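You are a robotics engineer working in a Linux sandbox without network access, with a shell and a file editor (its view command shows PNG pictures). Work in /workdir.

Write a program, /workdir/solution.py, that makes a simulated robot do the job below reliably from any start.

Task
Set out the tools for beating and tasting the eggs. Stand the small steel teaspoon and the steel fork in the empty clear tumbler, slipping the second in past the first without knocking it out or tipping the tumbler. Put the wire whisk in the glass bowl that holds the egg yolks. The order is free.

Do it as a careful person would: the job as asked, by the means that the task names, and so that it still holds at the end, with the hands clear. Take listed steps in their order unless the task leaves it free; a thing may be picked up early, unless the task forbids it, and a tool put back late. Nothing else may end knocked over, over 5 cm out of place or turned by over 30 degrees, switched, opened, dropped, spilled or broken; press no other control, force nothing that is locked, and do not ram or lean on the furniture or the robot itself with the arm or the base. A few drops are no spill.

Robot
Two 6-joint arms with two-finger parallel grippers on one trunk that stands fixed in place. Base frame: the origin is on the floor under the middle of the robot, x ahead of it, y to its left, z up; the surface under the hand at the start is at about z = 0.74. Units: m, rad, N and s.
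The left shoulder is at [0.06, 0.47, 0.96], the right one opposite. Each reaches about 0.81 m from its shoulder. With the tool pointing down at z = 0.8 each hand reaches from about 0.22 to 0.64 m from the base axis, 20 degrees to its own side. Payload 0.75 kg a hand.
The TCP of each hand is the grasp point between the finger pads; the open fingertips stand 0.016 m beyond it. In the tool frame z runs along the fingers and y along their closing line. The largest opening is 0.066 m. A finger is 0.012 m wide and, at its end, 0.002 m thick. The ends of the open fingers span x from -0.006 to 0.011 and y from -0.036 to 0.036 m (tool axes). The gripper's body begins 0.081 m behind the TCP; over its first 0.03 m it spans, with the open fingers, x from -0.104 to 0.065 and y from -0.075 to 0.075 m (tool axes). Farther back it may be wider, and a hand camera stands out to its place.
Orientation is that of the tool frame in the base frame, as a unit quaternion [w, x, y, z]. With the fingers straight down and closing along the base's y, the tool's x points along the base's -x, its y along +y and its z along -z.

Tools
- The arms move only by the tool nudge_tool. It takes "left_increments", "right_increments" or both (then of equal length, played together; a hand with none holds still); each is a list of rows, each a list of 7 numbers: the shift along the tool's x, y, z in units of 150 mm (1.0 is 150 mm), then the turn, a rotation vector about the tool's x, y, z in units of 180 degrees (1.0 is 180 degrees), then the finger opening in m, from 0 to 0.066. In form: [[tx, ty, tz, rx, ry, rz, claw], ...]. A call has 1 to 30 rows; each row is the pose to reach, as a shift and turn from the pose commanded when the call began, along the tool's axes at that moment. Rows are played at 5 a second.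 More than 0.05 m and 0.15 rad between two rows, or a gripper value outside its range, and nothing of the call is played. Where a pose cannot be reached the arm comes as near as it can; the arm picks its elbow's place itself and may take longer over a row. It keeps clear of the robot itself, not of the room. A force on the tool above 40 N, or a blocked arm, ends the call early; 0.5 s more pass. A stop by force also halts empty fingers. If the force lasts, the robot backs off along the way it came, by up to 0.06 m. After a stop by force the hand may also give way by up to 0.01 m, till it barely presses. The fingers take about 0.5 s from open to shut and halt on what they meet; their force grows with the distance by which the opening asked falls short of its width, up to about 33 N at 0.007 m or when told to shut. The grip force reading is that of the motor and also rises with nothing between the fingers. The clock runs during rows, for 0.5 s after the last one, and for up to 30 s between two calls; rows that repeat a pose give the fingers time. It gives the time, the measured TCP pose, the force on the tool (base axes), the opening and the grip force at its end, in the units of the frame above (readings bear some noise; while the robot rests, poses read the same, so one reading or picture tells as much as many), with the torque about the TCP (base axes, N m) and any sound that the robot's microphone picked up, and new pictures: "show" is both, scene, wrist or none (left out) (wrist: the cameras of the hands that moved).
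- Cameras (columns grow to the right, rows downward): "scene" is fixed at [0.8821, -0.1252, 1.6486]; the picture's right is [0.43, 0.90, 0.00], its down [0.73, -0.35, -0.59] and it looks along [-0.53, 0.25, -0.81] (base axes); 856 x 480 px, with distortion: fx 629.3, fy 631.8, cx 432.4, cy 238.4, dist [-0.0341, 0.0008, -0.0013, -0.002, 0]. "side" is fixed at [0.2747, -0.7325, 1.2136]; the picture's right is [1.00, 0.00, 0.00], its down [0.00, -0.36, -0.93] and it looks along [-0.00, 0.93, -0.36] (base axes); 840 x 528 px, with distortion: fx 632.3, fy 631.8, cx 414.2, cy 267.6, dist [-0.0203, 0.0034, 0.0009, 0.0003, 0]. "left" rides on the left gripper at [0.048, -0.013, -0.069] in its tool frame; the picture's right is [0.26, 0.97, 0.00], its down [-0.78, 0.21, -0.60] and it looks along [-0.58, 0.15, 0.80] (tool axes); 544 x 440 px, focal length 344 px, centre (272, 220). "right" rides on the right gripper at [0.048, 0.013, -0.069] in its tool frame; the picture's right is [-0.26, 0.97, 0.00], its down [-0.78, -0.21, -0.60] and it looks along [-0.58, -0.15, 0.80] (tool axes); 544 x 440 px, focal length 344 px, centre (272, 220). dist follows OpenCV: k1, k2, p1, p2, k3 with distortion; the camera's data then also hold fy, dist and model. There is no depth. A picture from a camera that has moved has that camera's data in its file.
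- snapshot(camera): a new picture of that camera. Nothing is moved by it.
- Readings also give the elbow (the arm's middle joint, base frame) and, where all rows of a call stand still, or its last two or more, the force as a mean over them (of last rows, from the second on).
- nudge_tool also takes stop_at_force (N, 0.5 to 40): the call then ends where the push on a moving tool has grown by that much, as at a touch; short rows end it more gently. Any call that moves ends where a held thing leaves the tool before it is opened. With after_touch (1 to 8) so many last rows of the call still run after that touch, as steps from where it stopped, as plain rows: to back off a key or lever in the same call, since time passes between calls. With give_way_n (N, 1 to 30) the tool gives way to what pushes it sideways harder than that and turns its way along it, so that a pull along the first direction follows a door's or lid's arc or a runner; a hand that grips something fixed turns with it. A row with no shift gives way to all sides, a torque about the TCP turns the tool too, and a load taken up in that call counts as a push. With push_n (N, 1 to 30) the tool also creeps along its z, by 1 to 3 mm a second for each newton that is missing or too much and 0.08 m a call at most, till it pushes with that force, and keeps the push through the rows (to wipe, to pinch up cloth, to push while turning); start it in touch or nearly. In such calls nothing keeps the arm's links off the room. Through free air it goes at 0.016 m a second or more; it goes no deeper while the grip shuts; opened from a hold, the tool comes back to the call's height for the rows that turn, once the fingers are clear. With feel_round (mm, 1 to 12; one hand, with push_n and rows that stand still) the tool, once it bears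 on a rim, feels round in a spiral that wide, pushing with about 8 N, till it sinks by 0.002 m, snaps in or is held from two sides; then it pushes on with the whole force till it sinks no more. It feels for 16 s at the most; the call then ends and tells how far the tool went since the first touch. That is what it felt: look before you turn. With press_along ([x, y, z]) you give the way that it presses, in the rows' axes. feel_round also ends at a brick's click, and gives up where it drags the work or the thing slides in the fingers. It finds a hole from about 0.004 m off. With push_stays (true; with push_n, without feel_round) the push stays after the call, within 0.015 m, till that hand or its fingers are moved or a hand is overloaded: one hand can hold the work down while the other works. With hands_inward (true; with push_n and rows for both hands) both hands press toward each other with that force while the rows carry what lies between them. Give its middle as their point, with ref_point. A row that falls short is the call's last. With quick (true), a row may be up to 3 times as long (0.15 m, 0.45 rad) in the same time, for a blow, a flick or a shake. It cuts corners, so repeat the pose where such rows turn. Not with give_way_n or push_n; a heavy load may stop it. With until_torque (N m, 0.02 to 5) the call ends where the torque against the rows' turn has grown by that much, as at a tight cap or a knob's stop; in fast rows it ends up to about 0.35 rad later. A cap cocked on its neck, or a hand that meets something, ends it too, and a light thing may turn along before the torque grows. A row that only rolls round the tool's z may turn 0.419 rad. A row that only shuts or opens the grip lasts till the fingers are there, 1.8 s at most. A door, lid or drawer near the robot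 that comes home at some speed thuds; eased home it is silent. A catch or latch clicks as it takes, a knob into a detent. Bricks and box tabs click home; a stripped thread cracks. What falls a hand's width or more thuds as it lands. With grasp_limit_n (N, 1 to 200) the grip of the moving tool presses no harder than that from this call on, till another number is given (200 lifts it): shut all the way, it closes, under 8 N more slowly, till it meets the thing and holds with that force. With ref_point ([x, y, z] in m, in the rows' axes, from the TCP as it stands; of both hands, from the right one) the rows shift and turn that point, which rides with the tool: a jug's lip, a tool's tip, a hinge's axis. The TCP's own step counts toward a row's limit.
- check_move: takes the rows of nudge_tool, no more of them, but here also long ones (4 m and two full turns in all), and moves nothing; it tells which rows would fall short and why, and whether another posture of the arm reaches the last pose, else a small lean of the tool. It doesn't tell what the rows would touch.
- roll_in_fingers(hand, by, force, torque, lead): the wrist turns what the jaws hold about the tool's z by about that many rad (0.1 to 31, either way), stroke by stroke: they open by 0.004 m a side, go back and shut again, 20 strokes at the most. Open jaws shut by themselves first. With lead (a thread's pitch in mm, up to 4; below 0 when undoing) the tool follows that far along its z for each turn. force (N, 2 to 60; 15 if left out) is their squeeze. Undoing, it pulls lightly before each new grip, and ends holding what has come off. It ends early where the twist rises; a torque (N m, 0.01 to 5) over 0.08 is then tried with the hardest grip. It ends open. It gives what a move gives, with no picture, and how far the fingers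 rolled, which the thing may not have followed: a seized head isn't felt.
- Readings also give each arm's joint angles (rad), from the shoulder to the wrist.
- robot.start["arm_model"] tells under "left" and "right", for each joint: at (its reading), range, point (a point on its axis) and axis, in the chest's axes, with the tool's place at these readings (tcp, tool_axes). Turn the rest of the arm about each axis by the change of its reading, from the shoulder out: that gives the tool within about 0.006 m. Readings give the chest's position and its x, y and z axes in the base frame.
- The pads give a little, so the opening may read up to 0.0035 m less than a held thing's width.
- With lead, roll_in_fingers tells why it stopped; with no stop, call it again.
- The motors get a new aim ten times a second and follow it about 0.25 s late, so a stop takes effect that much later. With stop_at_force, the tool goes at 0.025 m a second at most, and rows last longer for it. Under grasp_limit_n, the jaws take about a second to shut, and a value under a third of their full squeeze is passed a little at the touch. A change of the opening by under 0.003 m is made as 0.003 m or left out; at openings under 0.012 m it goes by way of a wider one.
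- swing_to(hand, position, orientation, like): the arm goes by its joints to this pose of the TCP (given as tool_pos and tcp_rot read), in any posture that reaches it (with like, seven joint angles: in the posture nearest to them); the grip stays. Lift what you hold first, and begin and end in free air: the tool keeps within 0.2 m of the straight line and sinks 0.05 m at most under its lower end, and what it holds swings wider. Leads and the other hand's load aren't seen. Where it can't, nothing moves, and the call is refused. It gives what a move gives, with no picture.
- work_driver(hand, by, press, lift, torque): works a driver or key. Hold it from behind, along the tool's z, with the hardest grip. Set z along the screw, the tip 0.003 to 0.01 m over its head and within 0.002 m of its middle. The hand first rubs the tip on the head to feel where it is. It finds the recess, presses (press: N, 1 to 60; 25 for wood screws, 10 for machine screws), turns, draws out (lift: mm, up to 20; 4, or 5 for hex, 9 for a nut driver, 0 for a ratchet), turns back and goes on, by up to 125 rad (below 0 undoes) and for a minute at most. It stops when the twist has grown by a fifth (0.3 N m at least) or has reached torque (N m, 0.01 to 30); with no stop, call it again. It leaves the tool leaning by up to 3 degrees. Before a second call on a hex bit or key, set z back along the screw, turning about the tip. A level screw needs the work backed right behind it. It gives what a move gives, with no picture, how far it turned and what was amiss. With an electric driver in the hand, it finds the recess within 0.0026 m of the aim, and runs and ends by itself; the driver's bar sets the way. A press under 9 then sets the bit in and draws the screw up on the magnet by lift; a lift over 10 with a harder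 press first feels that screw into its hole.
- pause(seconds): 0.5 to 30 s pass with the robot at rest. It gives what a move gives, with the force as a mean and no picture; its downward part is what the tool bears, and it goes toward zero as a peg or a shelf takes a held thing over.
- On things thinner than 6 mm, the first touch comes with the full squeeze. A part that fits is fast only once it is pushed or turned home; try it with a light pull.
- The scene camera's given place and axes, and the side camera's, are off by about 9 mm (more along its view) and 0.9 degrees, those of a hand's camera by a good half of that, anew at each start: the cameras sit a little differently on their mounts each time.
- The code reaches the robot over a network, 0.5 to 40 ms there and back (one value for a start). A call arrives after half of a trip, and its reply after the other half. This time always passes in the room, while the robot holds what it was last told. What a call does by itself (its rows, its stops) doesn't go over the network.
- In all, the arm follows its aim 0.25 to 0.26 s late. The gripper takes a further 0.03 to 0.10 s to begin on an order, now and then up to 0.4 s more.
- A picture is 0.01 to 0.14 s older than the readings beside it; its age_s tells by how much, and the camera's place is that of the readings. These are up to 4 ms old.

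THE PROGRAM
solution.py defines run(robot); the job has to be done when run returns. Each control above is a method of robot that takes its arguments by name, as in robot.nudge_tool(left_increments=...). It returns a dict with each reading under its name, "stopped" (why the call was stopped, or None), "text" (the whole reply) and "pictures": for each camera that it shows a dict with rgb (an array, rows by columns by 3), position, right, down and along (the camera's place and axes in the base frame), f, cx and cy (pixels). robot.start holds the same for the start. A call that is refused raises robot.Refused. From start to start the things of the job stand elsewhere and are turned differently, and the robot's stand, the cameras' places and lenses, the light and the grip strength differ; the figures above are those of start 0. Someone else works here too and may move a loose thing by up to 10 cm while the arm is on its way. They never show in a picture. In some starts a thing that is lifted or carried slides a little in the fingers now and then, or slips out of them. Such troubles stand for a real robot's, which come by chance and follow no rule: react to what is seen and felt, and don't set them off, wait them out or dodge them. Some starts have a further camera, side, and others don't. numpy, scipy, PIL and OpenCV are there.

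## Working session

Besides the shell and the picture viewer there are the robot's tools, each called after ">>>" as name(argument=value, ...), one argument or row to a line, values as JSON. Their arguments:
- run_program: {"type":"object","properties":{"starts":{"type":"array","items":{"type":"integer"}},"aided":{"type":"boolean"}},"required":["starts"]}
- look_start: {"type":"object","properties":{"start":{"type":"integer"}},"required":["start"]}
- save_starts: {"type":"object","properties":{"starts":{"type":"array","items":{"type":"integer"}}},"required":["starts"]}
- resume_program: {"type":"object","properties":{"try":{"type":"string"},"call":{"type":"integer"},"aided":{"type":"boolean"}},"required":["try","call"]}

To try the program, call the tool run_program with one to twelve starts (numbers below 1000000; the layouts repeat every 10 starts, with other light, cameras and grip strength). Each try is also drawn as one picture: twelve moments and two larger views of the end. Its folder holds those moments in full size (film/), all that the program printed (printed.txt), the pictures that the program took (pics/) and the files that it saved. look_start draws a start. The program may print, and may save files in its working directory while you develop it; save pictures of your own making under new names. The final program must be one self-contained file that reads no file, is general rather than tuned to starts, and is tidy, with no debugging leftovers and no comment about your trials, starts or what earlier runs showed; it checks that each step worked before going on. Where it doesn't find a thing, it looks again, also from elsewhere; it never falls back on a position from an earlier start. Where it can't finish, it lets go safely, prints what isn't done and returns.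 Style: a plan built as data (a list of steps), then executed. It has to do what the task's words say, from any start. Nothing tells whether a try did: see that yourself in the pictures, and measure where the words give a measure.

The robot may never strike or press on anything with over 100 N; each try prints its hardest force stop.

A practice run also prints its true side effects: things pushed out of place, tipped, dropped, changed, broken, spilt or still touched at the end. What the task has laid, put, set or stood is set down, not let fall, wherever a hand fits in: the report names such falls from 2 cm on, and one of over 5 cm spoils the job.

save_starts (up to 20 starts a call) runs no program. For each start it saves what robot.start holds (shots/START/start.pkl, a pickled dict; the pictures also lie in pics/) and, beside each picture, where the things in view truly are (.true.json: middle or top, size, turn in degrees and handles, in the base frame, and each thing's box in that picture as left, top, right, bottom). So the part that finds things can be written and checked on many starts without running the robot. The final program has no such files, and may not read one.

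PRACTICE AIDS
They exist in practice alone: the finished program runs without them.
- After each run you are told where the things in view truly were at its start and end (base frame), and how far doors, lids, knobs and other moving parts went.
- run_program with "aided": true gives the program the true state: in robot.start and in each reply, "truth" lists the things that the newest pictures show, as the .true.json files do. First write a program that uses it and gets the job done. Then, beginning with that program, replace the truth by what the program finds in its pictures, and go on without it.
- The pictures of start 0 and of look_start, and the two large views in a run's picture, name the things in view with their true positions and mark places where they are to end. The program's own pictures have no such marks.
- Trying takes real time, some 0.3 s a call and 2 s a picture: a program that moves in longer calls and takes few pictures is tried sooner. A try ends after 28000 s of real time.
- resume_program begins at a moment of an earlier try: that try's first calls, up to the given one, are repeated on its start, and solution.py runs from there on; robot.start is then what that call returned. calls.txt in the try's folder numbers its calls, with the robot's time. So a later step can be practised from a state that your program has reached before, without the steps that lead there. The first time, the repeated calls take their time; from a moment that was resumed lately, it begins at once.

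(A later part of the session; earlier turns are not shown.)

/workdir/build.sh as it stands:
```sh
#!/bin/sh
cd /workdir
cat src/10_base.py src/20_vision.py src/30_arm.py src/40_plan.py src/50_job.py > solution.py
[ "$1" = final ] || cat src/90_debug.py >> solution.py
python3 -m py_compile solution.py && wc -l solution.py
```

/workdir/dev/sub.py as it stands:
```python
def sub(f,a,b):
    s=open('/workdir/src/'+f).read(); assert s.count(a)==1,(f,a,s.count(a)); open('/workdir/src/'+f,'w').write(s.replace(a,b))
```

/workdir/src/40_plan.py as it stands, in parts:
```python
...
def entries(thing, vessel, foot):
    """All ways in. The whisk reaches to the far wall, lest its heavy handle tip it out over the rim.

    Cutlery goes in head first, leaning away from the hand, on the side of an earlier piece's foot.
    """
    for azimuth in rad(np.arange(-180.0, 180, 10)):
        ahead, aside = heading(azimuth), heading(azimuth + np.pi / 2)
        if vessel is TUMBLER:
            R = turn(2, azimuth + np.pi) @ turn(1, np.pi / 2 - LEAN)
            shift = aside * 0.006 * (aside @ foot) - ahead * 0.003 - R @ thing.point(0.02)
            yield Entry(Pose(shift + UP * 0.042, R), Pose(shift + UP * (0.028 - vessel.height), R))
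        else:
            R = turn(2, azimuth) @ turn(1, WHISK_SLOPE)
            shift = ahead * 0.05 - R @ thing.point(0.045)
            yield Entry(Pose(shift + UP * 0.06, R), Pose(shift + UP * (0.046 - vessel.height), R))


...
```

```bash
cd /workdir; cat src/90_debug.py; cat dev/tr.sh; ls runs | tail -5
```

```text
# ======== DEV ONLY ========
import pickle, time, traceback
np.set_printoptions(precision=3, suppress=True, linewidth=200)
DBG = dict(n=0, t=0.0, truth={}, shots=[], stack=[], job=None, calls=[], log=[])


def _f(x):
    if isinstance(x, Pose):
        if x.p.ndim > 1: return "poses"
        return f"<{x.p} yaw{np.degrees(bearing(x.R[:, 0])):.0f} sl{np.degrees(np.arcsin(x.R[2, 0])):.0f}>"
    if isinstance(x, (Utensil, Vessel, Arm)): return x.name
    if isinstance(x, Grip): return f"G({x.arm.name} {x.thing.name} s={x.along:.3f} a={np.degrees(x.pitch):.0f} r={np.degrees(x.roll):.0f} k={np.degrees(x.skew):.0f})"
    if isinstance(x, Entry): return f"E(az{np.degrees(bearing(x.rest.R[:, 0])):.0f})"
    if isinstance(x, View): return "V"
    if isinstance(x, set): return '{' + ','.join(_f(v) for v in x) + '}'
    if isinstance(x, dict): return "{" + ", ".join(f"{_f(k)}:{_f(v)}" for k, v in x.items()) + "}"
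    if isinstance(x, (list, tuple)): return "(" + ", ".join(_f(v) for v in x[:4]) + ")"
    if isinstance(x, (float, np.floating)): return f"{x:.3f}"
    if isinstance(x, np.ndarray): return str(x.ravel()[:6])
    return str(x)[:60]


def _say(s):
    DBG['log'].append(f"[{DBG['n']} {DBG['t']:.0f}s] " + " " * len(DBG['stack']) + s)


_print = print
def print(*a):
    _say("PRINT " + " ".join(map(str, a))); _print(f"[{DBG['n']}]", " ".join(map(str, a))[:130])


def _trace(owner, name, enter=False):
    fn = owner[name] if isinstance(owner, dict) else getattr(owner, name, None)
    if fn is None: return
    def wrapper(*a, **k):
        args = ", ".join(_f(v) for v in a if not isinstance(v, (Job, Table, View)))
        if enter:
            _say(f"{name}({args})"); DBG['stack'].append(name)
        t0 = time.process_time()
        try:
            r = fn(*a, **k)
        finally:
            if enter: DBG['stack'].pop()
        if not enter: _say(f"{name}({args[:70]}) -> {_f(r)} [{time.process_time() - t0:.1f}s]")
        elif r is not None: _say(f"{name} -> {_f(r)}")
        return r
    if isinstance(owner, dict): owner[name] = wrapper
    else: setattr(owner, name, wrapper)


class _Robot:
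    def __init__(s, robot):
        s._r = robot; s.start = robot.start; s.Refused = robot.Refused; s._note(robot.start, None)
    def _note(s, r, what):
        DBG['t'] = r.get('time', DBG['t'])
        t = r.get('truth')
        if isinstance(t, dict): t = t.get('things', t)
        for x in t or []:
            if 'centre' in x and x['name'] in ('teaspoon', 'fork', 'whisk', 'tumbler', 'glass bowl'):
                old = DBG['truth'].get(x['name'])
                if old is None or np.linalg.norm(np.subtract(old['centre'], x['centre'])) > 0.0025 or abs(old.get('tilt', 0) - x.get('tilt', 0)) > 2:
                    _say(f"   TRUE {x['name']} {x['centre']} yaw {x.get('yaw')} tilt {x.get('tilt')}")
                    DBG['truth'][x['name']] = x
        DBG['calls'].append(dict(n=DBG['n'], stack=list(DBG['stack']), **{k: v for k, v in r.items() if k not in ('pictures', 'truth', 'text', 'arm_model')}))
        if any(w in r.get('text', '') for w in ('sound', 'heard', 'thud', 'microphone')):
            _say("   SOUND " + " | ".join(l for l in r['text'].splitlines() if any(w in l for w in ('sound', 'heard', 'thud', 'microphone')))[:200])
        job = DBG['job']
        for cam, pic in (r.get('pictures') or {}).items():
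            arm = {a.name: a for a in job.arms}.get(cam) if job else None
            load = job.load if job else None
            DBG['shots'].append(dict(n=DBG['n'], cam=cam, pic={k: v for k, v in pic.items() if k != 'rgb'}, stack=list(DBG['stack']),
                p=r.get(f'{cam}_tool_pos'), q=r.get(f'{cam}_tcp_rot'), w=r.get(f'{cam}_grip_width'), mount=arm.mount if arm else None,
                load=load and (load.arm.name, load.thing.name, load.along, load.pitch), truth=dict(DBG['truth']),
                rim=job and job.rim, offset=job and job.table.offset, poses=job and {k.name: (v.p, v.R) for k, v in job.table.poses.items()}))
    def __getattr__(s, name):
        fn = getattr(s._r, name)
        def call(**k):
            r = fn(**k); DBG['n'] += 1; s._note(r, name)
            if r.get('stopped'): _say(f"   STOPPED {r['stopped']}")
            if 'out of reach' in r.get('text', ''): _say('   SHORT ' + [l for l in r['text'].splitlines() if 'out of reach' in l][0][:200])
            return r
        return call


def _arm_trace(name):
    fn = getattr(Arm, name)
    def wrapper(self, *a, **k):
        r = fn(self, *a, **k)
        extra = f" err {(self.pose.p - a[0].p) * 1000} {np.degrees(self.pose.angle_to(a[0])):.1f}deg" if name == 'steer' else f" {_f(a)}"
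        _say(f"{self.name}.{name} p={self.pose.p} lag={((self.pose.p - self.aim.p) * 1000).round()} w={self.opening} F={DBG['calls'][-1].get(self.name + '_ft_force')}{extra}")
        return r
    setattr(Arm, name, wrapper)


for _n in ('steer', 'touch_down', 'set_fingers', 'fix_aim'): _arm_trace(_n)
for _n in ('identify', 'refit', 'find_vessel', 'shows_yolks', 'rim_past_fingers', 'find_leaning'):
    if _n in globals(): _trace(globals(), _n)
_trace(View, 'mount_error'); _trace(Grip, 'held_at')
for _n in ('direct', 'stopover'): _trace(Table, _n)
_al = Table.align
def _align(self, thing, pose):
    r = _al(self, thing, pose); _say(f"align {thing.name} {r} offset {(self.offset * 1000).round()}"); return r
Table.align = _align
_be = Table.best_entry
def _best_entry(self, grip, vessel):
    r = _be(self, grip, vessel)
    if DBG['stack'][-1:] == ['sight']: _say(f"best_entry -> {_f(r)}")
    return r
Table.best_entry = _best_entry
for _n in ('survey', 'look_at', 'pick', 'set_down', 'sight', 'bring', 'lower', 'release', 'attempt', 'travel'): _trace(Job, _n, True)
_init = Job.__init__
def _job_init(self, robot):
    _init(self, robot); DBG['job'] = self
Job.__init__ = _job_init
_run = run
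def run(robot):
    try:
        _run(_Robot(robot))
    except Exception:
        _print(traceback.format_exc()[-900:])
    finally:
        pickle.dump(dict(shots=DBG['shots'], calls=DBG['calls']), open('data.pkl', 'wb'))
        open('trace.txt', 'w').write("\n".join(DBG['log']) + "\n")
        _print(f"END calls={DBG['n']} t={DBG['t']:.0f} cpu={time.process_time():.0f}")
#!/bin/sh
# tr.sh run lo hi [grep -v pattern]
awk -v lo=$2 -v hi=$3 '{n=substr($1,2)+0; if(n>=lo&&n<=hi) print}' /workdir/runs/$1*/trace.txt | grep -v -E "${4:-mount_error}" | sed -e 's/ \+/ /g' -e 's/\[ /[/g' -e 's/ \]/]/g' -e 's/\[0.18 -0.6 0.75 0.5\]/ALL/' | cut -c1-200
019_start1
019_start4
019_start7
019_start8
019_start9
```

```bash
cd /workdir; python3 - <<'E'
import sys; sys.path.insert(0,'dev')
from sub import sub
sub('src/40_plan.py','shift = ahead * 0.05 - R','shift = ahead * 0.046 - R')
E
./build.sh
```

```text
1533 solution.py
Traceback (most recent call last):
  File "<stdin>", line 3, in <module>
  File "/workdir/dev/sub.py", line 2, in sub
    s=open('/workdir/src/'+f).read(); assert s.count(a)==1,(f,a,s.count(a)); open('/workdir/src/'+f,'w').write(s.replace(a,b))
      ~~~~^^^^^^^^^^^^^^^^^^^
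FileNotFoundError: [Errno 2] No such file or directory: '/workdir/src/src/40_plan.py'
```

>>> run_program(
  starts=[20,22,23,25,26,27],
  aided=true,
)

```text
start 20: the program ran to its end; ended at 240 s after 163 calls; force stops 0; side effects: none; picture: runs/020_start20/film.png
truly, at the start (base frame, m): teaspoon middle [0.325, 0.049, 0.747], turned 95.0 degrees; tumbler top [0.401, 0.081, 0.752], turned 4.0 degrees; fork middle [0.344, -0.087, 0.751], turned 12.0 degrees; whisk middle [0.36, -0.17, 0.767], turned 0.0 degrees; glass bowl middle [0.583, 0.321, 0.783], turned 0.0 degrees; tumbler middle [0.401, 0.081, 0.786], turned 4.0 degrees; clean paper towel middle [0.378, 0.305, 0.74], its own corners [[0.264, 0.19, 0.74], [0.492, 0.19, 0.74], [0.492, 0.42, 0.74], [0.264, 0.42, 0.74]], 100% lying open; stained paper towel middle [0.358, 0.338, 0.741], its own corners [[0.233, 0.223, 0.74], [0.483, 0.225, 0.741], [0.482, 0.453, 0.74], [0.23, 0.451, 0.74]], 100% lying open; egg yolk middle [0.557, 0.31, 0.749]; piece of mozzarella middle [0.594, 0.075, 0.754], turned 167.0 degrees; piece of mozzarella middle [0.573, 0.009, 0.754], turned 114.0 degrees; egg yolk middle [0.599, 0.322, 0.749]; cling film middle [0.537, 0.511, 0.817], turned -7.0 degrees; piece of mozzarella middle [0.659, 0.091, 0.754], turned 3.0 degrees; basil leaf middle [0.604, -0.009, 0.752], turned 140.0 degrees; piece of mozzarella middle [0.634, 0.027, 0.754], turned 160.0 degrees
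truly, at the end (base frame, m): teaspoon middle [0.409, 0.11, 0.817], turned -141.0 degrees; tumbler top [0.401, 0.081, 0.752], turned 5.0 degrees; fork middle [0.402, 0.112, 0.83], turned -91.0 degrees; whisk middle [0.541, 0.32, 0.827], turned 1.0 degrees; glass bowl middle [0.592, 0.32, 0.783], turned 2.0 degrees; bacon rasher middle [0.33, 0.557, 0.764]; bacon rasher middle [0.318, 0.6, 0.765]; cast-iron skillet middle [0.36, 0.67, 0.783], turned 73.0 degrees; cling film middle [0.537, 0.511, 0.817], turned -7.0 degrees; bacon rasher middle [0.4, 0.575, 0.765]; bacon rasher middle [0.347, 0.636, 0.765]; round wooden board middle [0.345, 0.608, 0.748], turned 20.0 degrees; bacon rasher middle [0.361, 0.675, 0.764]; basting brush middle [0.639, 0.543, 0.837], turned -11.0 degrees; stained paper towel middle [0.358, 0.338, 0.741], its own corners [[0.233, 0.223, 0.74], [0.483, 0.225, 0.741], [0.482, 0.453, 0.74], [0.23, 0.451, 0.74]], 100% lying open; sauce tub middle [0.571, 0.507, 0.785], turned -7.0 degrees
END calls=163 t=240 cpu=24

start 22: the program ran to its end; ended at 434 s after 260 calls; force stops 0; side effects: none; picture: runs/020_start22/film.png
truly, at the start (base frame, m): teaspoon middle [0.3, -0.101, 0.747], turned 103.0 degrees; tumbler top [0.342, 0.064, 0.752], turned -62.0 degrees; fork middle [0.356, -0.217, 0.751], turned 90.0 degrees; whisk middle [0.29, -0.331, 0.767], turned -86.0 degrees; glass bowl middle [0.583, 0.271, 0.783], turned 0.0 degrees; tumbler middle [0.342, 0.064, 0.786], turned -62.0 degrees; burnt crumb middle [0.256, 0.27, 0.743], turned 95.0 degrees; clean paper towel middle [0.378, 0.255, 0.74], its own corners [[0.264, 0.14, 0.74], [0.492, 0.14, 0.74], [0.492, 0.37, 0.74], [0.264, 0.37, 0.74]], 100%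 lying open; stained paper towel middle [0.358, 0.288, 0.741], its own corners [[0.233, 0.173, 0.74], [0.483, 0.175, 0.741], [0.482, 0.403, 0.74], [0.23, 0.401, 0.74]], 100% lying open; piece of mozzarella middle [0.573, -0.041, 0.754], turned 114.0 degrees; basil leaf middle [0.604, -0.059, 0.752], turned 140.0 degrees; piece of mozzarella middle [0.62, -0.091, 0.754], turned 71.0 degrees
truly, at the end (base frame, m): teaspoon middle [0.364, 0.082, 0.816], turned -87.0 degrees; tumbler top [0.342, 0.064, 0.752], turned -62.0 degrees; fork middle [0.374, 0.063, 0.831], turned -176.0 degrees; whisk middle [0.55, 0.297, 0.827], turned -30.0 degrees; glass bowl middle [0.592, 0.266, 0.783], turned 1.0 degrees; cast-iron skillet middle [0.36, 0.62, 0.783], turned 73.0 degrees; bacon rasher middle [0.318, 0.55, 0.765]; bacon rasher middle [0.33, 0.507, 0.764]; bacon rasher middle [0.347, 0.586, 0.765]; bacon rasher middle [0.4, 0.525, 0.765]; cling film middle [0.537, 0.461, 0.817], turned -7.0 degrees; round wooden board middle [0.345, 0.558, 0.748], turned 20.0 degrees; bacon rasher middle [0.361, 0.625, 0.764]; basting brush middle [0.639, 0.493, 0.837], turned -11.0 degrees; sauce tub middle [0.571, 0.457, 0.785], turned -7.0 degrees; stained paper towel middle [0.358, 0.288, 0.741], its own corners [[0.233, 0.173, 0.74], [0.483, 0.175, 0.741], [0.482, 0.403, 0.74], [0.23, 0.401, 0.74]], 100% lying open
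[178] whisk: the whisk is no longer there
END calls=260 t=434 cpu=77

start 23: the program ran to its end; ended at 247 s after 165 calls; force stops 0; side effects: none; picture: runs/020_start23/film.png
truly, at the start (base frame, m): teaspoon middle [0.32, -0.009, 0.747], turned -2.0 degrees; tumbler top [0.287, 0.132, 0.752], turned 169.0 degrees; fork middle [0.352, -0.078, 0.751], turned -15.0 degrees; whisk middle [0.345, -0.273, 0.767], turned 30.0 degrees; glass bowl middle [0.583, 0.321, 0.783], turned 0.0 degrees; tumbler middle [0.287, 0.132, 0.786], turned 169.0 degrees; clean paper towel middle [0.378, 0.305, 0.74], its own corners [[0.264, 0.19, 0.74], [0.492, 0.19, 0.74], [0.492, 0.42, 0.74], [0.264, 0.42, 0.74]], 100% lying open; piece of mozzarella middle [0.573, 0.009, 0.754], turned 114.0 degrees; stained paper towel middle [0.358, 0.338, 0.741], its own corners [[0.233, 0.223, 0.74], [0.483, 0.225, 0.741], [0.482, 0.453, 0.74], [0.23, 0.451, 0.74]], 100% lying open; basil leaf middle [0.604, -0.009, 0.752], turned 140.0 degrees; piece of mozzarella middle [0.62, -0.041, 0.754], turned 71.0 degrees; piece of mozzarella middle [0.594, 0.075, 0.754], turned 167.0 degrees; piece of mozzarella middle [0.634, 0.027, 0.754], turned 160.0 degrees; margherita pizza middle [0.64, 0.025, 0.75], turned 40.0 degrees; egg yolk middle [0.557, 0.31, 0.749]; pizza pan middle [0.64, 0.025, 0.747], turned 0.0 degrees
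truly, at the end (base frame, m): teaspoon middle [0.264, 0.14, 0.813], turned -74.0 degrees; tumbler top [0.287, 0.132, 0.752], turned 170.0 degrees; fork middle [0.257, 0.122, 0.83], turned 20.0 degrees; whisk middle [0.538, 0.321, 0.827], turned -1.0 degrees; glass bowl middle [0.589, 0.321, 0.783], turned 0.0 degrees; bacon rasher middle [0.33, 0.557, 0.764]; bacon rasher middle [0.318, 0.6, 0.765]; cast-iron skillet middle [0.36, 0.67, 0.783], turned 73.0 degrees; cling film middle [0.537, 0.511, 0.817], turned -7.0 degrees; bacon rasher middle [0.4, 0.575, 0.765]; bacon rasher middle [0.347, 0.636, 0.765]; round wooden board middle [0.345, 0.608, 0.748], turned 20.0 degrees; bacon rasher middle [0.361, 0.675, 0.764]; basting brush middle [0.639, 0.543, 0.837], turned -11.0 degrees; stained paper towel middle [0.358, 0.338, 0.741], its own corners [[0.233, 0.223, 0.74], [0.483, 0.225, 0.741], [0.482, 0.453, 0.74], [0.23, 0.451, 0.74]], 100% lying open; sauce tub middle [0.571, 0.507, 0.785], turned -7.0 degrees
[85] fork: it is not clear what the tumbler holds
END calls=165 t=247 cpu=30

start 25: the program ran to its end; ended at 327 s after 215 calls; force stops 0; side effects: none; picture: runs/020_start25/film.png
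truly, at the start (base frame, m): teaspoon middle [0.419, -0.021, 0.747], turned 111.0 degrees; tumbler top [0.319, 0.069, 0.752], turned 171.0 degrees; fork middle [0.353, -0.142, 0.751], turned -171.0 degrees; whisk middle [0.36, -0.22, 0.767], turned 0.0 degrees; glass bowl middle [0.583, 0.271, 0.783], turned 0.0 degrees; tumbler middle [0.319, 0.069, 0.786], turned 171.0 degrees; piece of mozzarella middle [0.573, -0.041, 0.754], turned 114.0 degrees; burnt crumb middle [0.256, 0.27, 0.743], turned 95.0 degrees; clean paper towel middle [0.378, 0.255, 0.74], its own corners [[0.264, 0.14, 0.74], [0.492, 0.14, 0.74], [0.492, 0.37, 0.74], [0.264, 0.37, 0.74]], 100% lying open; basil leaf middle [0.604, -0.059, 0.752], turned 140.0 degrees; stained paper towel middle [0.358, 0.288, 0.741], its own corners [[0.233, 0.173, 0.74], [0.483, 0.175, 0.741], [0.482, 0.403, 0.74], [0.23, 0.401, 0.74]], 100% lying open; piece of mozzarella middle [0.62, -0.091, 0.754], turned 71.0 degrees; piece of mozzarella middle [0.594, 0.025, 0.754], turned 167.0 degrees; piece of mozzarella middle [0.634, -0.023, 0.754], turned 160.0 degrees; margherita pizza middle [0.64, -0.025, 0.75], turned 40.0 degrees; pizza pan middle [0.64, -0.025, 0.747], turned 0.0 degrees
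truly, at the end (base frame, m): teaspoon middle [0.331, 0.092, 0.814], turned -173.0 degrees; tumbler top [0.319, 0.069, 0.752], turned 171.0 degrees; fork middle [0.304, 0.097, 0.832], turned -68.0 degrees; whisk middle [0.537, 0.286, 0.839], turned 3.0 degrees; glass bowl middle [0.583, 0.271, 0.783], turned 0.0 degrees; cast-iron skillet middle [0.36, 0.62, 0.783], turned 73.0 degrees; bacon rasher middle [0.33, 0.507, 0.764]; bacon rasher middle [0.318, 0.55, 0.765]; bacon rasher middle [0.347, 0.586, 0.765]; bacon rasher middle [0.4, 0.525, 0.765]; cling film middle [0.537, 0.461, 0.817], turned -7.0 degrees; round wooden board middle [0.345, 0.558, 0.748], turned 20.0 degrees; bacon rasher middle [0.361, 0.625, 0.764]; basting brush middle [0.639, 0.493, 0.837], turned -11.0 degrees; sauce tub middle [0.571, 0.457, 0.785], turned -7.0 degrees; stained paper towel middle [0.358, 0.288, 0.741], its own corners [[0.233, 0.173, 0.74], [0.483, 0.175, 0.741], [0.482, 0.403, 0.74], [0.23, 0.401, 0.74]], 100% lying open
[14] teaspoon: the teaspoon is no longer there
[132] fork: it is not clear what the tumbler holds
END calls=215 t=327 cpu=44

start 26: the program ran to its end; ended at 487 s after 308 calls; force stops 0; side effects: none; picture: runs/020_start26/film.png
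truly, at the start (base frame, m): teaspoon middle [0.357, -0.058, 0.747], turned -160.0 degrees; tumbler top [0.366, 0.078, 0.752], turned -123.0 degrees; fork middle [0.39, -0.12, 0.751], turned 0.0 degrees; whisk middle [0.36, -0.22, 0.767], turned 0.0 degrees; glass bowl middle [0.583, 0.271, 0.783], turned 0.0 degrees; tumbler middle [0.366, 0.078, 0.786], turned -123.0 degrees; clean paper towel middle [0.378, 0.255, 0.74], its own corners [[0.264, 0.14, 0.74], [0.492, 0.14, 0.74], [0.492, 0.37, 0.74], [0.264, 0.37, 0.74]], 100% lying open; burnt crumb middle [0.256, 0.27, 0.743], turned 95.0 degrees; stained paper towel middle [0.358, 0.288, 0.741], its own corners [[0.233, 0.173, 0.74], [0.483, 0.175, 0.741], [0.482, 0.403, 0.74], [0.23, 0.401, 0.74]], 100% lying open; piece of mozzarella middle [0.573, -0.041, 0.754], turned 114.0 degrees; piece of mozzarella middle [0.594, 0.025, 0.754], turned 167.0 degrees; egg yolk middle [0.557, 0.26, 0.749]; basil leaf middle [0.604, -0.059, 0.752], turned 140.0 degrees; piece of mozzarella middle [0.62, -0.091, 0.754], turned 71.0 degrees; piece of mozzarella middle [0.634, -0.023, 0.754], turned 160.0 degrees; egg yolk middle [0.599, 0.272, 0.749]
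truly, at the end (base frame, m): teaspoon middle [0.392, 0.084, 0.816], turned 132.0 degrees; tumbler top [0.363, 0.084, 0.752], turned -122.0 degrees; fork middle [0.39, 0.098, 0.83], turned -154.0 degrees; whisk middle [0.539, 0.264, 0.825], turned 3.0 degrees; glass bowl middle [0.593, 0.271, 0.783], turned 0.0 degrees; cast-iron skillet middle [0.36, 0.62, 0.783], turned 73.0 degrees; bacon rasher middle [0.318, 0.55, 0.765]; bacon rasher middle [0.33, 0.507, 0.764]; bacon rasher middle [0.347, 0.586, 0.765]; bacon rasher middle [0.4, 0.525, 0.765]; round wooden board middle [0.345, 0.558, 0.748], turned 20.0 degrees; bacon rasher middle [0.361, 0.625, 0.764]; cling film middle [0.537, 0.461, 0.817], turned -7.0 degrees; basting brush middle [0.639, 0.493, 0.837], turned -11.0 degrees; sauce tub middle [0.571, 0.457, 0.785], turned -7.0 degrees; stained paper towel middle [0.358, 0.288, 0.741], its own corners [[0.233, 0.173, 0.74], [0.483, 0.175, 0.741], [0.482, 0.403, 0.74], [0.23, 0.401, 0.74]], 100% lying open
[13] teaspoon: the teaspoon is no longer there
[56] teaspoon: the teaspoon is not in the left hand
[116] teaspoon: the left arm was stopped: stopped in row 5 (left hand): the held thing left the tool; the commanded pose is now the meas
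END calls=308 t=487 cpu=75

start 27: the program ran to its end; ended at 369 s after 237 calls; force stops 0; side effects: none; picture: runs/020_start27/film.png
truly, at the start (base frame, m): teaspoon middle [0.407, -0.016, 0.747], turned -109.0 degrees; tumbler top [0.297, 0.044, 0.752], turned -36.0 degrees; fork middle [0.357, -0.136, 0.751], turned -12.0 degrees; whisk middle [0.36, -0.22, 0.767], turned 0.0 degrees; glass bowl middle [0.583, 0.271, 0.783], turned 0.0 degrees; tumbler middle [0.297, 0.044, 0.786], turned -36.0 degrees; clean paper towel middle [0.378, 0.255, 0.74], its own corners [[0.264, 0.14, 0.74], [0.492, 0.14, 0.74], [0.492, 0.37, 0.74], [0.264, 0.37, 0.74]], 100% lying open; burnt crumb middle [0.256, 0.27, 0.743], turned 95.0 degrees; stained paper towel middle [0.358, 0.288, 0.741], its own corners [[0.233, 0.173, 0.74], [0.483, 0.175, 0.741], [0.482, 0.403, 0.74], [0.23, 0.401, 0.74]], 100% lying open; piece of mozzarella middle [0.573, -0.041, 0.754], turned 114.0 degrees; piece of mozzarella middle [0.594, 0.025, 0.754], turned 167.0 degrees; egg yolk middle [0.557, 0.26, 0.749]; piece of mozzarella middle [0.62, -0.091, 0.754], turned 71.0 degrees; basil leaf middle [0.604, -0.059, 0.752], turned 140.0 degrees; plain pizza base middle [0.64, -0.33, 0.75], turned 80.0 degrees; pizza pan middle [0.64, -0.33, 0.747], turned 0.0 degrees
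truly, at the end (base frame, m): teaspoon middle [0.307, 0.06, 0.81], turned -168.0 degrees; tumbler top [0.296, 0.045, 0.752], turned -37.0 degrees; fork middle [0.264, 0.047, 0.834], turned -18.0 degrees; whisk middle [0.531, 0.253, 0.825], turned 19.0 degrees; glass bowl middle [0.583, 0.271, 0.783], turned 0.0 degrees; cast-iron skillet middle [0.36, 0.62, 0.783], turned 73.0 degrees; bacon rasher middle [0.318, 0.55, 0.765]; bacon rasher middle [0.33, 0.507, 0.764]; bacon rasher middle [0.347, 0.586, 0.765]; bacon rasher middle [0.4, 0.525, 0.765]; round wooden board middle [0.345, 0.558, 0.748], turned 20.0 degrees; bacon rasher middle [0.361, 0.625, 0.764]; cling film middle [0.537, 0.461, 0.817], turned -7.0 degrees; basting brush middle [0.639, 0.493, 0.837], turned -11.0 degrees; sauce tub middle [0.571, 0.457, 0.785], turned -7.0 degrees; stained paper towel middle [0.358, 0.288, 0.741], its own corners [[0.233, 0.173, 0.74], [0.483, 0.175, 0.741], [0.482, 0.403, 0.74], [0.23, 0.401, 0.74]], 100% lying open
[140] whisk: the left hand did not meet the table where it should
[150] whisk: the whisk does not lie as expected
[157] whisk: the whisk does not lie as expected
END calls=237 t=369 cpu=41
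```

```bash
cd /workdir; for s in 20 22 25 26 27; do echo "== $s"; awk '/bring\(bowl/{f=1} f' runs/020_start$s/trace.txt | grep -E "TRUE (whisk|glass)|steer|find_leaning|lower|release|SOUND" | sed -e 's/ \+/ /g' -e 's/\[ /[/g' | cut -c1-150 | tail -24 | grep -E "TRUE|find_lean|release|SOUND"; done
```

```text
== 20
[145 218s] TRUE whisk [0.544, 0.321, 0.962] yaw 0.0 tilt 31
[147 221s] TRUE whisk [0.543, 0.323, 0.929] yaw 1.0 tilt 28
[151 224s] TRUE whisk [0.543, 0.323, 0.916] yaw 1.0 tilt 27
[152 225s] TRUE whisk [0.545, 0.32, 0.902] yaw 1.0 tilt 27
[155 228s] TRUE whisk [0.543, 0.32, 0.869] yaw 1.0 tilt 29
[156 228s] TRUE whisk [0.543, 0.321, 0.855] yaw 1.0 tilt 29
[157 230s] TRUE whisk [0.543, 0.32, 0.841] yaw 1.0 tilt 28
[157 230s] TRUE glass bowl [0.588, 0.32, 0.783] yaw 1.0 tilt 0
[158 230s] TRUE whisk [0.545, 0.321, 0.834] yaw 1.0 tilt 26
[158 230s] TRUE glass bowl [0.592, 0.32, 0.783] yaw 2.0 tilt 0
[158 230s] release(bowl of yolks)
[159 232s] TRUE whisk [0.541, 0.32, 0.827] yaw 1.0 tilt 22
[162 237s] find_leaning(whisk, bowl of yolks, [0.593 0.317 0.834], 0.000) -> (0.824, <[0.547 0.326 0.841] yaw1 sl-20>) [0.3s]
== 22
[242 413s] TRUE whisk [0.548, 0.292, 0.963] yaw -31.0 tilt 28
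[244 415s] TRUE whisk [0.547, 0.295, 0.925] yaw -30.0 tilt 26
[248 418s] TRUE whisk [0.55, 0.293, 0.919] yaw -30.0 tilt 24
[249 420s] TRUE whisk [0.549, 0.295, 0.887] yaw -30.0 tilt 25
[252 422s] TRUE whisk [0.55, 0.294, 0.865] yaw -30.0 tilt 26
[253 423s] TRUE whisk [0.549, 0.294, 0.854] yaw -30.0 tilt 24
[254 424s] TRUE whisk [0.551, 0.293, 0.844] yaw -30.0 tilt 22
[254 424s] TRUE glass bowl [0.587, 0.269, 0.787] yaw 0.0 tilt 6
[255 425s] TRUE whisk [0.553, 0.294, 0.84] yaw -29.0 tilt 18
[255 425s] TRUE glass bowl [0.592, 0.266, 0.783] yaw 1.0 tilt 0
[255 425s] release(bowl of yolks)
[256 426s] TRUE whisk [0.55, 0.297, 0.827] yaw -30.0 tilt 22
[259 431s] find_leaning(whisk, bowl of yolks, [0.585 0.271 0.829], -0.524) -> (0.726, <[0.531 0.361 0.853] yaw-45 sl-42>) [0.3s]
== 25
[197 305s] TRUE whisk [0.549, 0.283, 0.971] yaw 2.0 tilt 26
[199 307s] TRUE whisk [0.545, 0.284, 0.941] yaw 3.0 tilt 23
[203 310s] TRUE whisk [0.547, 0.284, 0.929] yaw 3.0 tilt 22
[204 312s] TRUE whisk [0.547, 0.284, 0.911] yaw 3.0 tilt 22
[207 314s] TRUE whisk [0.547, 0.284, 0.88] yaw 3.0 tilt 23
[208 315s] TRUE whisk [0.55, 0.284, 0.874] yaw 3.0 tilt 19
[209 316s] TRUE whisk [0.55, 0.285, 0.866] yaw 4.0 tilt 15
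[210 317s] TRUE whisk [0.552, 0.285, 0.862] yaw 5.0 tilt 12
[210 317s] release(bowl of yolks)
[211 319s] TRUE whisk [0.537, 0.286, 0.839] yaw 3.0 tilt 7
[214 324s] find_leaning(whisk, bowl of yolks, [0.6 0.283 0.829], 0.000) -> (0.815, <[0.551 0.315 0.824] yaw7 sl-22>) [0.3s]
== 26
[290 466s] TRUE whisk [0.534, 0.263, 0.958] yaw 4.0 tilt 33
[292 468s] TRUE whisk [0.535, 0.264, 0.916] yaw 3.0 tilt 33
[296 471s] TRUE whisk [0.536, 0.264, 0.902] yaw 3.0 tilt 32
[297 472s] TRUE whisk [0.537, 0.264, 0.89] yaw 3.0 tilt 31
[300 475s] TRUE whisk [0.537, 0.263, 0.871] yaw 3.0 tilt 31
[301 476s] TRUE whisk [0.532, 0.263, 0.838] yaw 3.0 tilt 36
[302 477s] TRUE whisk [0.532, 0.261, 0.831] yaw 4.0 tilt 34
[302 477s] TRUE glass bowl [0.586, 0.271, 0.783] yaw 0.0 tilt 0
[303 478s] TRUE whisk [0.536, 0.261, 0.824] yaw 4.0 tilt 30
[303 478s] TRUE glass bowl [0.593, 0.271, 0.783] yaw 0.0 tilt 0
[303 478s] release(bowl of yolks)
[304 479s] TRUE whisk [0.539, 0.264, 0.825] yaw 3.0 tilt 26
[307 484s] find_leaning(whisk, bowl of yolks, [0.592 0.256 0.83 ], 0.000) -> (0.796, <[0.529 0.267 0.807] yaw2 sl-27>) [0.3s]
== 27
[219 347s] TRUE whisk [0.531, 0.247, 0.964] yaw 22.0 tilt 27
[221 349s] TRUE whisk [0.531, 0.25, 0.931] yaw 21.0 tilt 25
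[225 352s] TRUE whisk [0.531, 0.249, 0.921] yaw 20.0 tilt 25
[226 353s] TRUE whisk [0.533, 0.248, 0.902] yaw 20.0 tilt 25
[229 356s] TRUE whisk [0.531, 0.248, 0.871] yaw 20.0 tilt 26
[230 356s] TRUE whisk [0.532, 0.248, 0.858] yaw 20.0 tilt 25
[231 357s] TRUE whisk [0.532, 0.246, 0.842] yaw 20.0 tilt 25
[232 358s] TRUE whisk [0.53, 0.248, 0.83] yaw 20.0 tilt 26
[232 358s] release(bowl of yolks)
[233 360s] TRUE whisk [0.531, 0.253, 0.825] yaw 19.0 tilt 29
[236 365s] find_leaning(whisk, bowl of yolks, [0.576 0.265 0.827], 0.349) -> (0.769, <[0.515 0.261 0.803] yaw26 sl-26>) [0.3s]
```

```bash
cd /workdir; sh dev/tr.sh 020_start26 25 130 'mount_error|steer|travel|find_vessel|refit|set_fingers' | cut -c1-170
```

```text
[26 68s] identify((teaspoon, fork, whisk), ALL) -> {teaspoon:(0.836, <[0.378 0.042 0.746] yaw-155 sl0>)} [2.1s]
[26 68s] look_at -> {tumbler:(1.000, <[0.358 0.078 0.832] yaw90 sl0>), bowl of yolks:(0.576, <[0.576 0.268 0.825] yaw90 sl0>), teaspoon:(0.836, <[0.375 0.041 0.739] yaw-1
[26 68s] look_at(<[0.3 -0.42 0.74] yaw90 sl0>)
[28 76s] identify((teaspoon, fork, whisk), ALL) -> {teaspoon:(0.733, <[0.405 0.105 0.741] yaw-154 sl0>), fork:(0.805, <[0.396 -0.079 0.743] yaw0 sl0>)} [1.6s]
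[28 76s] look_at -> {tumbler:(0.604, <[0.493 -0.212 0.825] yaw90 sl0>), teaspoon:(0.733, <[0.39 0.067 0.739] yaw-154 sl0>), fork:(0.805, <[0.381 -0.118 0.74] yaw0 sl0>)}
[28 76s] look_at(<[0.39 0.067 0.739] yaw-154 sl0>)
[30 84s] identify((teaspoon, fork, whisk), ALL) -> {teaspoon:(0.642, <[0.362 -0.116 0.744] yaw2 sl0>), whisk:(0.717, <[0.362 -0.224 0.733] yaw3 sl0>)} [2.0s]
[30 84s] look_at -> {tumbler:(1.000, <[0.358 0.078 0.832] yaw90 sl0>), bowl of yolks:(0.805, <[0.576 0.268 0.825] yaw90 sl0>), teaspoon:(0.642, <[0.36 -0.116 0.747] yaw2 
[30 84s] look_at(<[0.46 -0.16 0.74] yaw90 sl0>)
[32 90s] identify((teaspoon, fork, whisk), ALL) -> {teaspoon:(0.831, <[0.371 0.066 0.736] yaw-157 sl0>), fork:(0.838, <[0.381 -0.106 0.739] yaw-0 sl0>)} [1.8s]
[32 90s] look_at -> {tumbler:(0.729, <[0.358 0.078 0.832] yaw90 sl0>), teaspoon:(0.831, <[0.372 0.064 0.721] yaw-157 sl0>), fork:(0.838, <[0.381 -0.118 0.74] yaw-0 sl0>)}
[32 90s] look_at(<[0.29 -0.1 0.74] yaw90 sl0>)
[34 94s] identify((teaspoon, fork, whisk), ALL) -> {teaspoon:(0.882, <[0.374 0.053 0.732] yaw-156 sl0>), fork:(0.868, <[0.377 -0.112 0.736] yaw-1 sl0>), whisk:(0.865, <[0
[34 94s] look_at -> {tumbler:(1.000, <[0.358 0.078 0.832] yaw90 sl0>), teaspoon:(0.882, <[0.377 0.05 0.729] yaw-156 sl0>), fork:(0.868, <[0.381 -0.118 0.74] yaw-1 sl0>), 
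[34 94s] direct(teaspoon, tumbler, <[0.374 0.039 0.74] yaw-156 sl0>) -> (-0.387, G(left teaspoon s=0.113 a=22 r=0 k=0)) [0.1s]
[34 94s] stopover(teaspoon, tumbler, ((0.327, G(left teaspoon s=0.128 a=25 r=22 k=-12)),) -> (0.527, G(left teaspoon s=0.128 a=25 r=22 k=-12), <[0.455 0.025 0.74] yaw-105
[34 94s] direct(teaspoon, tumbler, <[0.455 0.025 0.74] yaw-105 sl0>) -> (0.702, G(left teaspoon s=0.113 a=22 r=0 k=-10)) [0.1s]
[34 94s] pick(G(left teaspoon s=0.128 a=25 r=22 k=-12))
[38 108s] identify((teaspoon, fork, whisk), [0.204 -0.131 0.544 0.209]) -> {teaspoon:(0.678, <[0.375 0.041 0.745] yaw-162 sl0>), fork:(0.749, <[0.369 -0.129 0.745] yaw-8 
[38 108s] align teaspoon True offset [-36. -3. 0.]
[53 124s] left.touch_down p=[0.434 0.068 0.764] lag=[-2. 4. 4.] w=0.0335 F=[8.9, -3.2, 7.1] (0.762, 0.016)
[54 124s] held_at(G(left teaspoon s=0.128 a=25 r=22 k=-12), <[0.374 0.041 0.741] yaw-161) -> G(left teaspoon s=0.128 a=31 r=22 k=0) [0.0s]
[56 126s] TRUE teaspoon [0.385, 0.036, 0.747] yaw -154.0 tilt 4
[56 126s] PRINT teaspoon: the teaspoon is not in the left hand
[56 126s] attempt(teaspoon, tumbler)
[57 128s] TRUE teaspoon [0.381, 0.043, 0.747] yaw -151.0 tilt 4
[58 130s] TRUE teaspoon [0.384, 0.039, 0.747] yaw -148.0 tilt 13
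[58 130s] survey()
[61 136s] identify((teaspoon, fork, whisk), ALL) -> {teaspoon:(0.966, <[0.376 0.044 0.738] yaw-146 sl0>), fork:(0.961, <[0.378 -0.113 0.731] yaw-1 sl0>), whisk:(0.615, <[
[61 136s] direct(teaspoon, tumbler, <[0.378 0.043 0.74] yaw-146 sl0>) -> (-0.247, G(left teaspoon s=0.113 a=32 r=0 k=0)) [0.2s]
[61 136s] stopover(teaspoon, tumbler, ((0.198, G(left teaspoon s=0.128 a=25 r=12 k=-12)),) -> (0.398, G(left teaspoon s=0.128 a=25 r=12 k=-12), <[0.43 0.025 0.74] yaw-120
[61 136s] direct(teaspoon, tumbler, <[0.43 0.025 0.74] yaw-120 sl0>) -> (0.538, G(left teaspoon s=0.113 a=22 r=0 k=0)) [0.1s]
[61 136s] pick(G(left teaspoon s=0.128 a=25 r=12 k=-12))
[64 148s] identify((teaspoon, fork, whisk), [0.208 -0.127 0.548 0.213]) -> {teaspoon:(0.653, <[0.383 0.043 0.739] yaw-150 sl0>), fork:(0.610, <[0.264 -0.049 0.741] yaw50 
[64 148s] align teaspoon True offset [-31. -3. 0.]
[78 163s] left.touch_down p=[0.43 0.074 0.762] lag=[-2. 3. 4.] w=0.0337 F=[-8.1, 8.6, 8.0] (0.760, 0.016)
[79 164s] held_at(G(left teaspoon s=0.128 a=25 r=12 k=-12), <[0.377 0.041 0.737] yaw-149) -> G(left teaspoon s=0.128 a=27 r=12 k=0) [0.0s]
[81 166s] TRUE teaspoon [0.381, 0.043, 0.75] yaw -159.0 tilt 77
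[82 167s] TRUE teaspoon [0.375, 0.048, 0.793] yaw -158.0 tilt 80
[82 167s] TRUE tumbler [0.363, 0.083, 0.786] yaw -123.0 tilt 0
[82 167s] set_down(<[0.43 0.025 0.74] yaw-120 sl0>)
[83 171s] TRUE teaspoon [0.437, 0.028, 0.821] yaw -118.0 tilt 78
[84 172s] TRUE teaspoon [0.441, 0.025, 0.767] yaw -117.0 tilt 78
[85 173s] TRUE teaspoon [0.441, 0.025, 0.763] yaw -116.0 tilt 79
[87 175s] TRUE teaspoon [0.44, 0.025, 0.758] yaw -116.0 tilt 79
[89 176s] TRUE teaspoon [0.44, 0.025, 0.754] yaw -117.0 tilt 79
[91 178s] TRUE teaspoon [0.441, 0.024, 0.75] yaw -116.0 tilt 79
[92 178s] left.touch_down p=[0.46 0.082 0.763] lag=[-1. 0. 4.] w=0.0016 F=[-4.5, 3.9, 7.1] (0.760, 0.035)
[93 180s] TRUE teaspoon [0.428, 0.03, 0.747] yaw -117.0 tilt 18
[94 181s] sight(G(left teaspoon s=0.113 a=22 r=0 k=0), tumbler)
[94 181s] best_entry -> (0.957, E(az-170))
[97 187s] align tumbler True offset [-36. 8. 0.]
[97 187s] pick(G(left teaspoon s=0.113 a=22 r=0 k=0))
[99 192s] identify((teaspoon, fork, whisk), [0.255 -0.135 0.595 0.205]) -> {teaspoon:(0.834, <[0.422 0.027 0.737] yaw-123 sl0>), fork:(0.893, <[0.374 -0.122 0.742] yaw-7 
[99 192s] align teaspoon True offset [-39. -1. 0.]
[112 205s] left.touch_down p=[0.45 0.069 0.759] lag=[-2. 5. 4.] w=0.0312 F=[-2.6, 4.2, 9.0] (0.757, 0.016)
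[113 206s] held_at(G(left teaspoon s=0.113 a=22 r=0 k=0), <[0.424 0.028 0.739] yaw-123 sl) -> G(left teaspoon s=0.113 a=20 r=0 k=0) [0.0s]
[115 209s] TRUE teaspoon [0.422, 0.034, 0.791] yaw -117.0 tilt 16
[115 209s] bring(tumbler)
[116 211s] TRUE teaspoon [0.43, 0.068, 0.747] yaw -101.0 tilt 13
[116 211s] STOPPED stopped in row 5 (left hand): the held thing left the tool; the commanded pose is now the measured one
[116 211s] PRINT teaspoon: the left arm was stopped: stopped in row 5 (left hand): the held thing left the tool; the commanded pose is now the measured one
[116 211s] attempt(teaspoon, tumbler)
[118 213s] left.fix_aim p=[0.424 0.087 0.956] lag=[-2. 1. 1.] w=0.033 F=[-20.2, 16.1, -5.0] ()
[118 213s] survey()
[120 217s] identify((teaspoon, fork, whisk), ALL) -> {teaspoon:(0.926, <[0.421 0.073 0.743] yaw-100 sl0>), fork:(0.963, <[0.377 -0.112 0.734] yaw-1 sl0>), whisk:(0.617, <
[120 217s] look_at(<[0.42 0.074 0.74] yaw-100 sl0>)
[122 224s] find_leaning(teaspoon, tumbler, [0.348 0.08 0.819], -2.967) -> (0.506, <[0.377 0.074 0.805] yaw-153 sl-77>) [0.5s]
[122 224s] identify((teaspoon, fork, whisk), ALL) -> {teaspoon:(0.882, <[0.415 0.068 0.74] yaw-104 sl0>), fork:(0.970, <[0.359 -0.118 0.741] yaw-4 sl0>)} [2.1s]
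[122 224s] look_at -> {tumbler:(0.625, <[0.353 0.087 0.832] yaw90 sl0>), bowl of yolks:(0.552, <[0.574 0.272 0.825] yaw90 sl0>), teaspoon:(0.882, <[0.42 0.075 0.753] yaw-
[122 224s] direct(teaspoon, tumbler, <[0.42 0.074 0.74] yaw-100 sl0>) -> (0.302, G(left teaspoon s=0.113 a=22 r=0 k=-10)) [0.2s]
[122 224s] stopover(teaspoon, tumbler, ((0.419, G(left teaspoon s=0.128 a=25 r=12 k=0)), () -> (0.549, G(left teaspoon s=0.128 a=25 r=12 k=0), <[0.455 0.025 0.74] yaw-105
[122 224s] direct(teaspoon, tumbler, <[0.455 0.025 0.74] yaw-105 sl0>) -> (0.759, G(left teaspoon s=0.113 a=22 r=0 k=-10)) [0.1s]
[122 224s] pick(G(left teaspoon s=0.128 a=25 r=12 k=0))
[124 232s] identify((teaspoon, fork, whisk), [0.25 -0.096 0.59 0.244]) -> {teaspoon:(0.778, <[0.427 0.063 0.735] yaw-103 sl0>)} [2.1s]
[124 232s] align teaspoon True offset [-32. -12. 0.]
```

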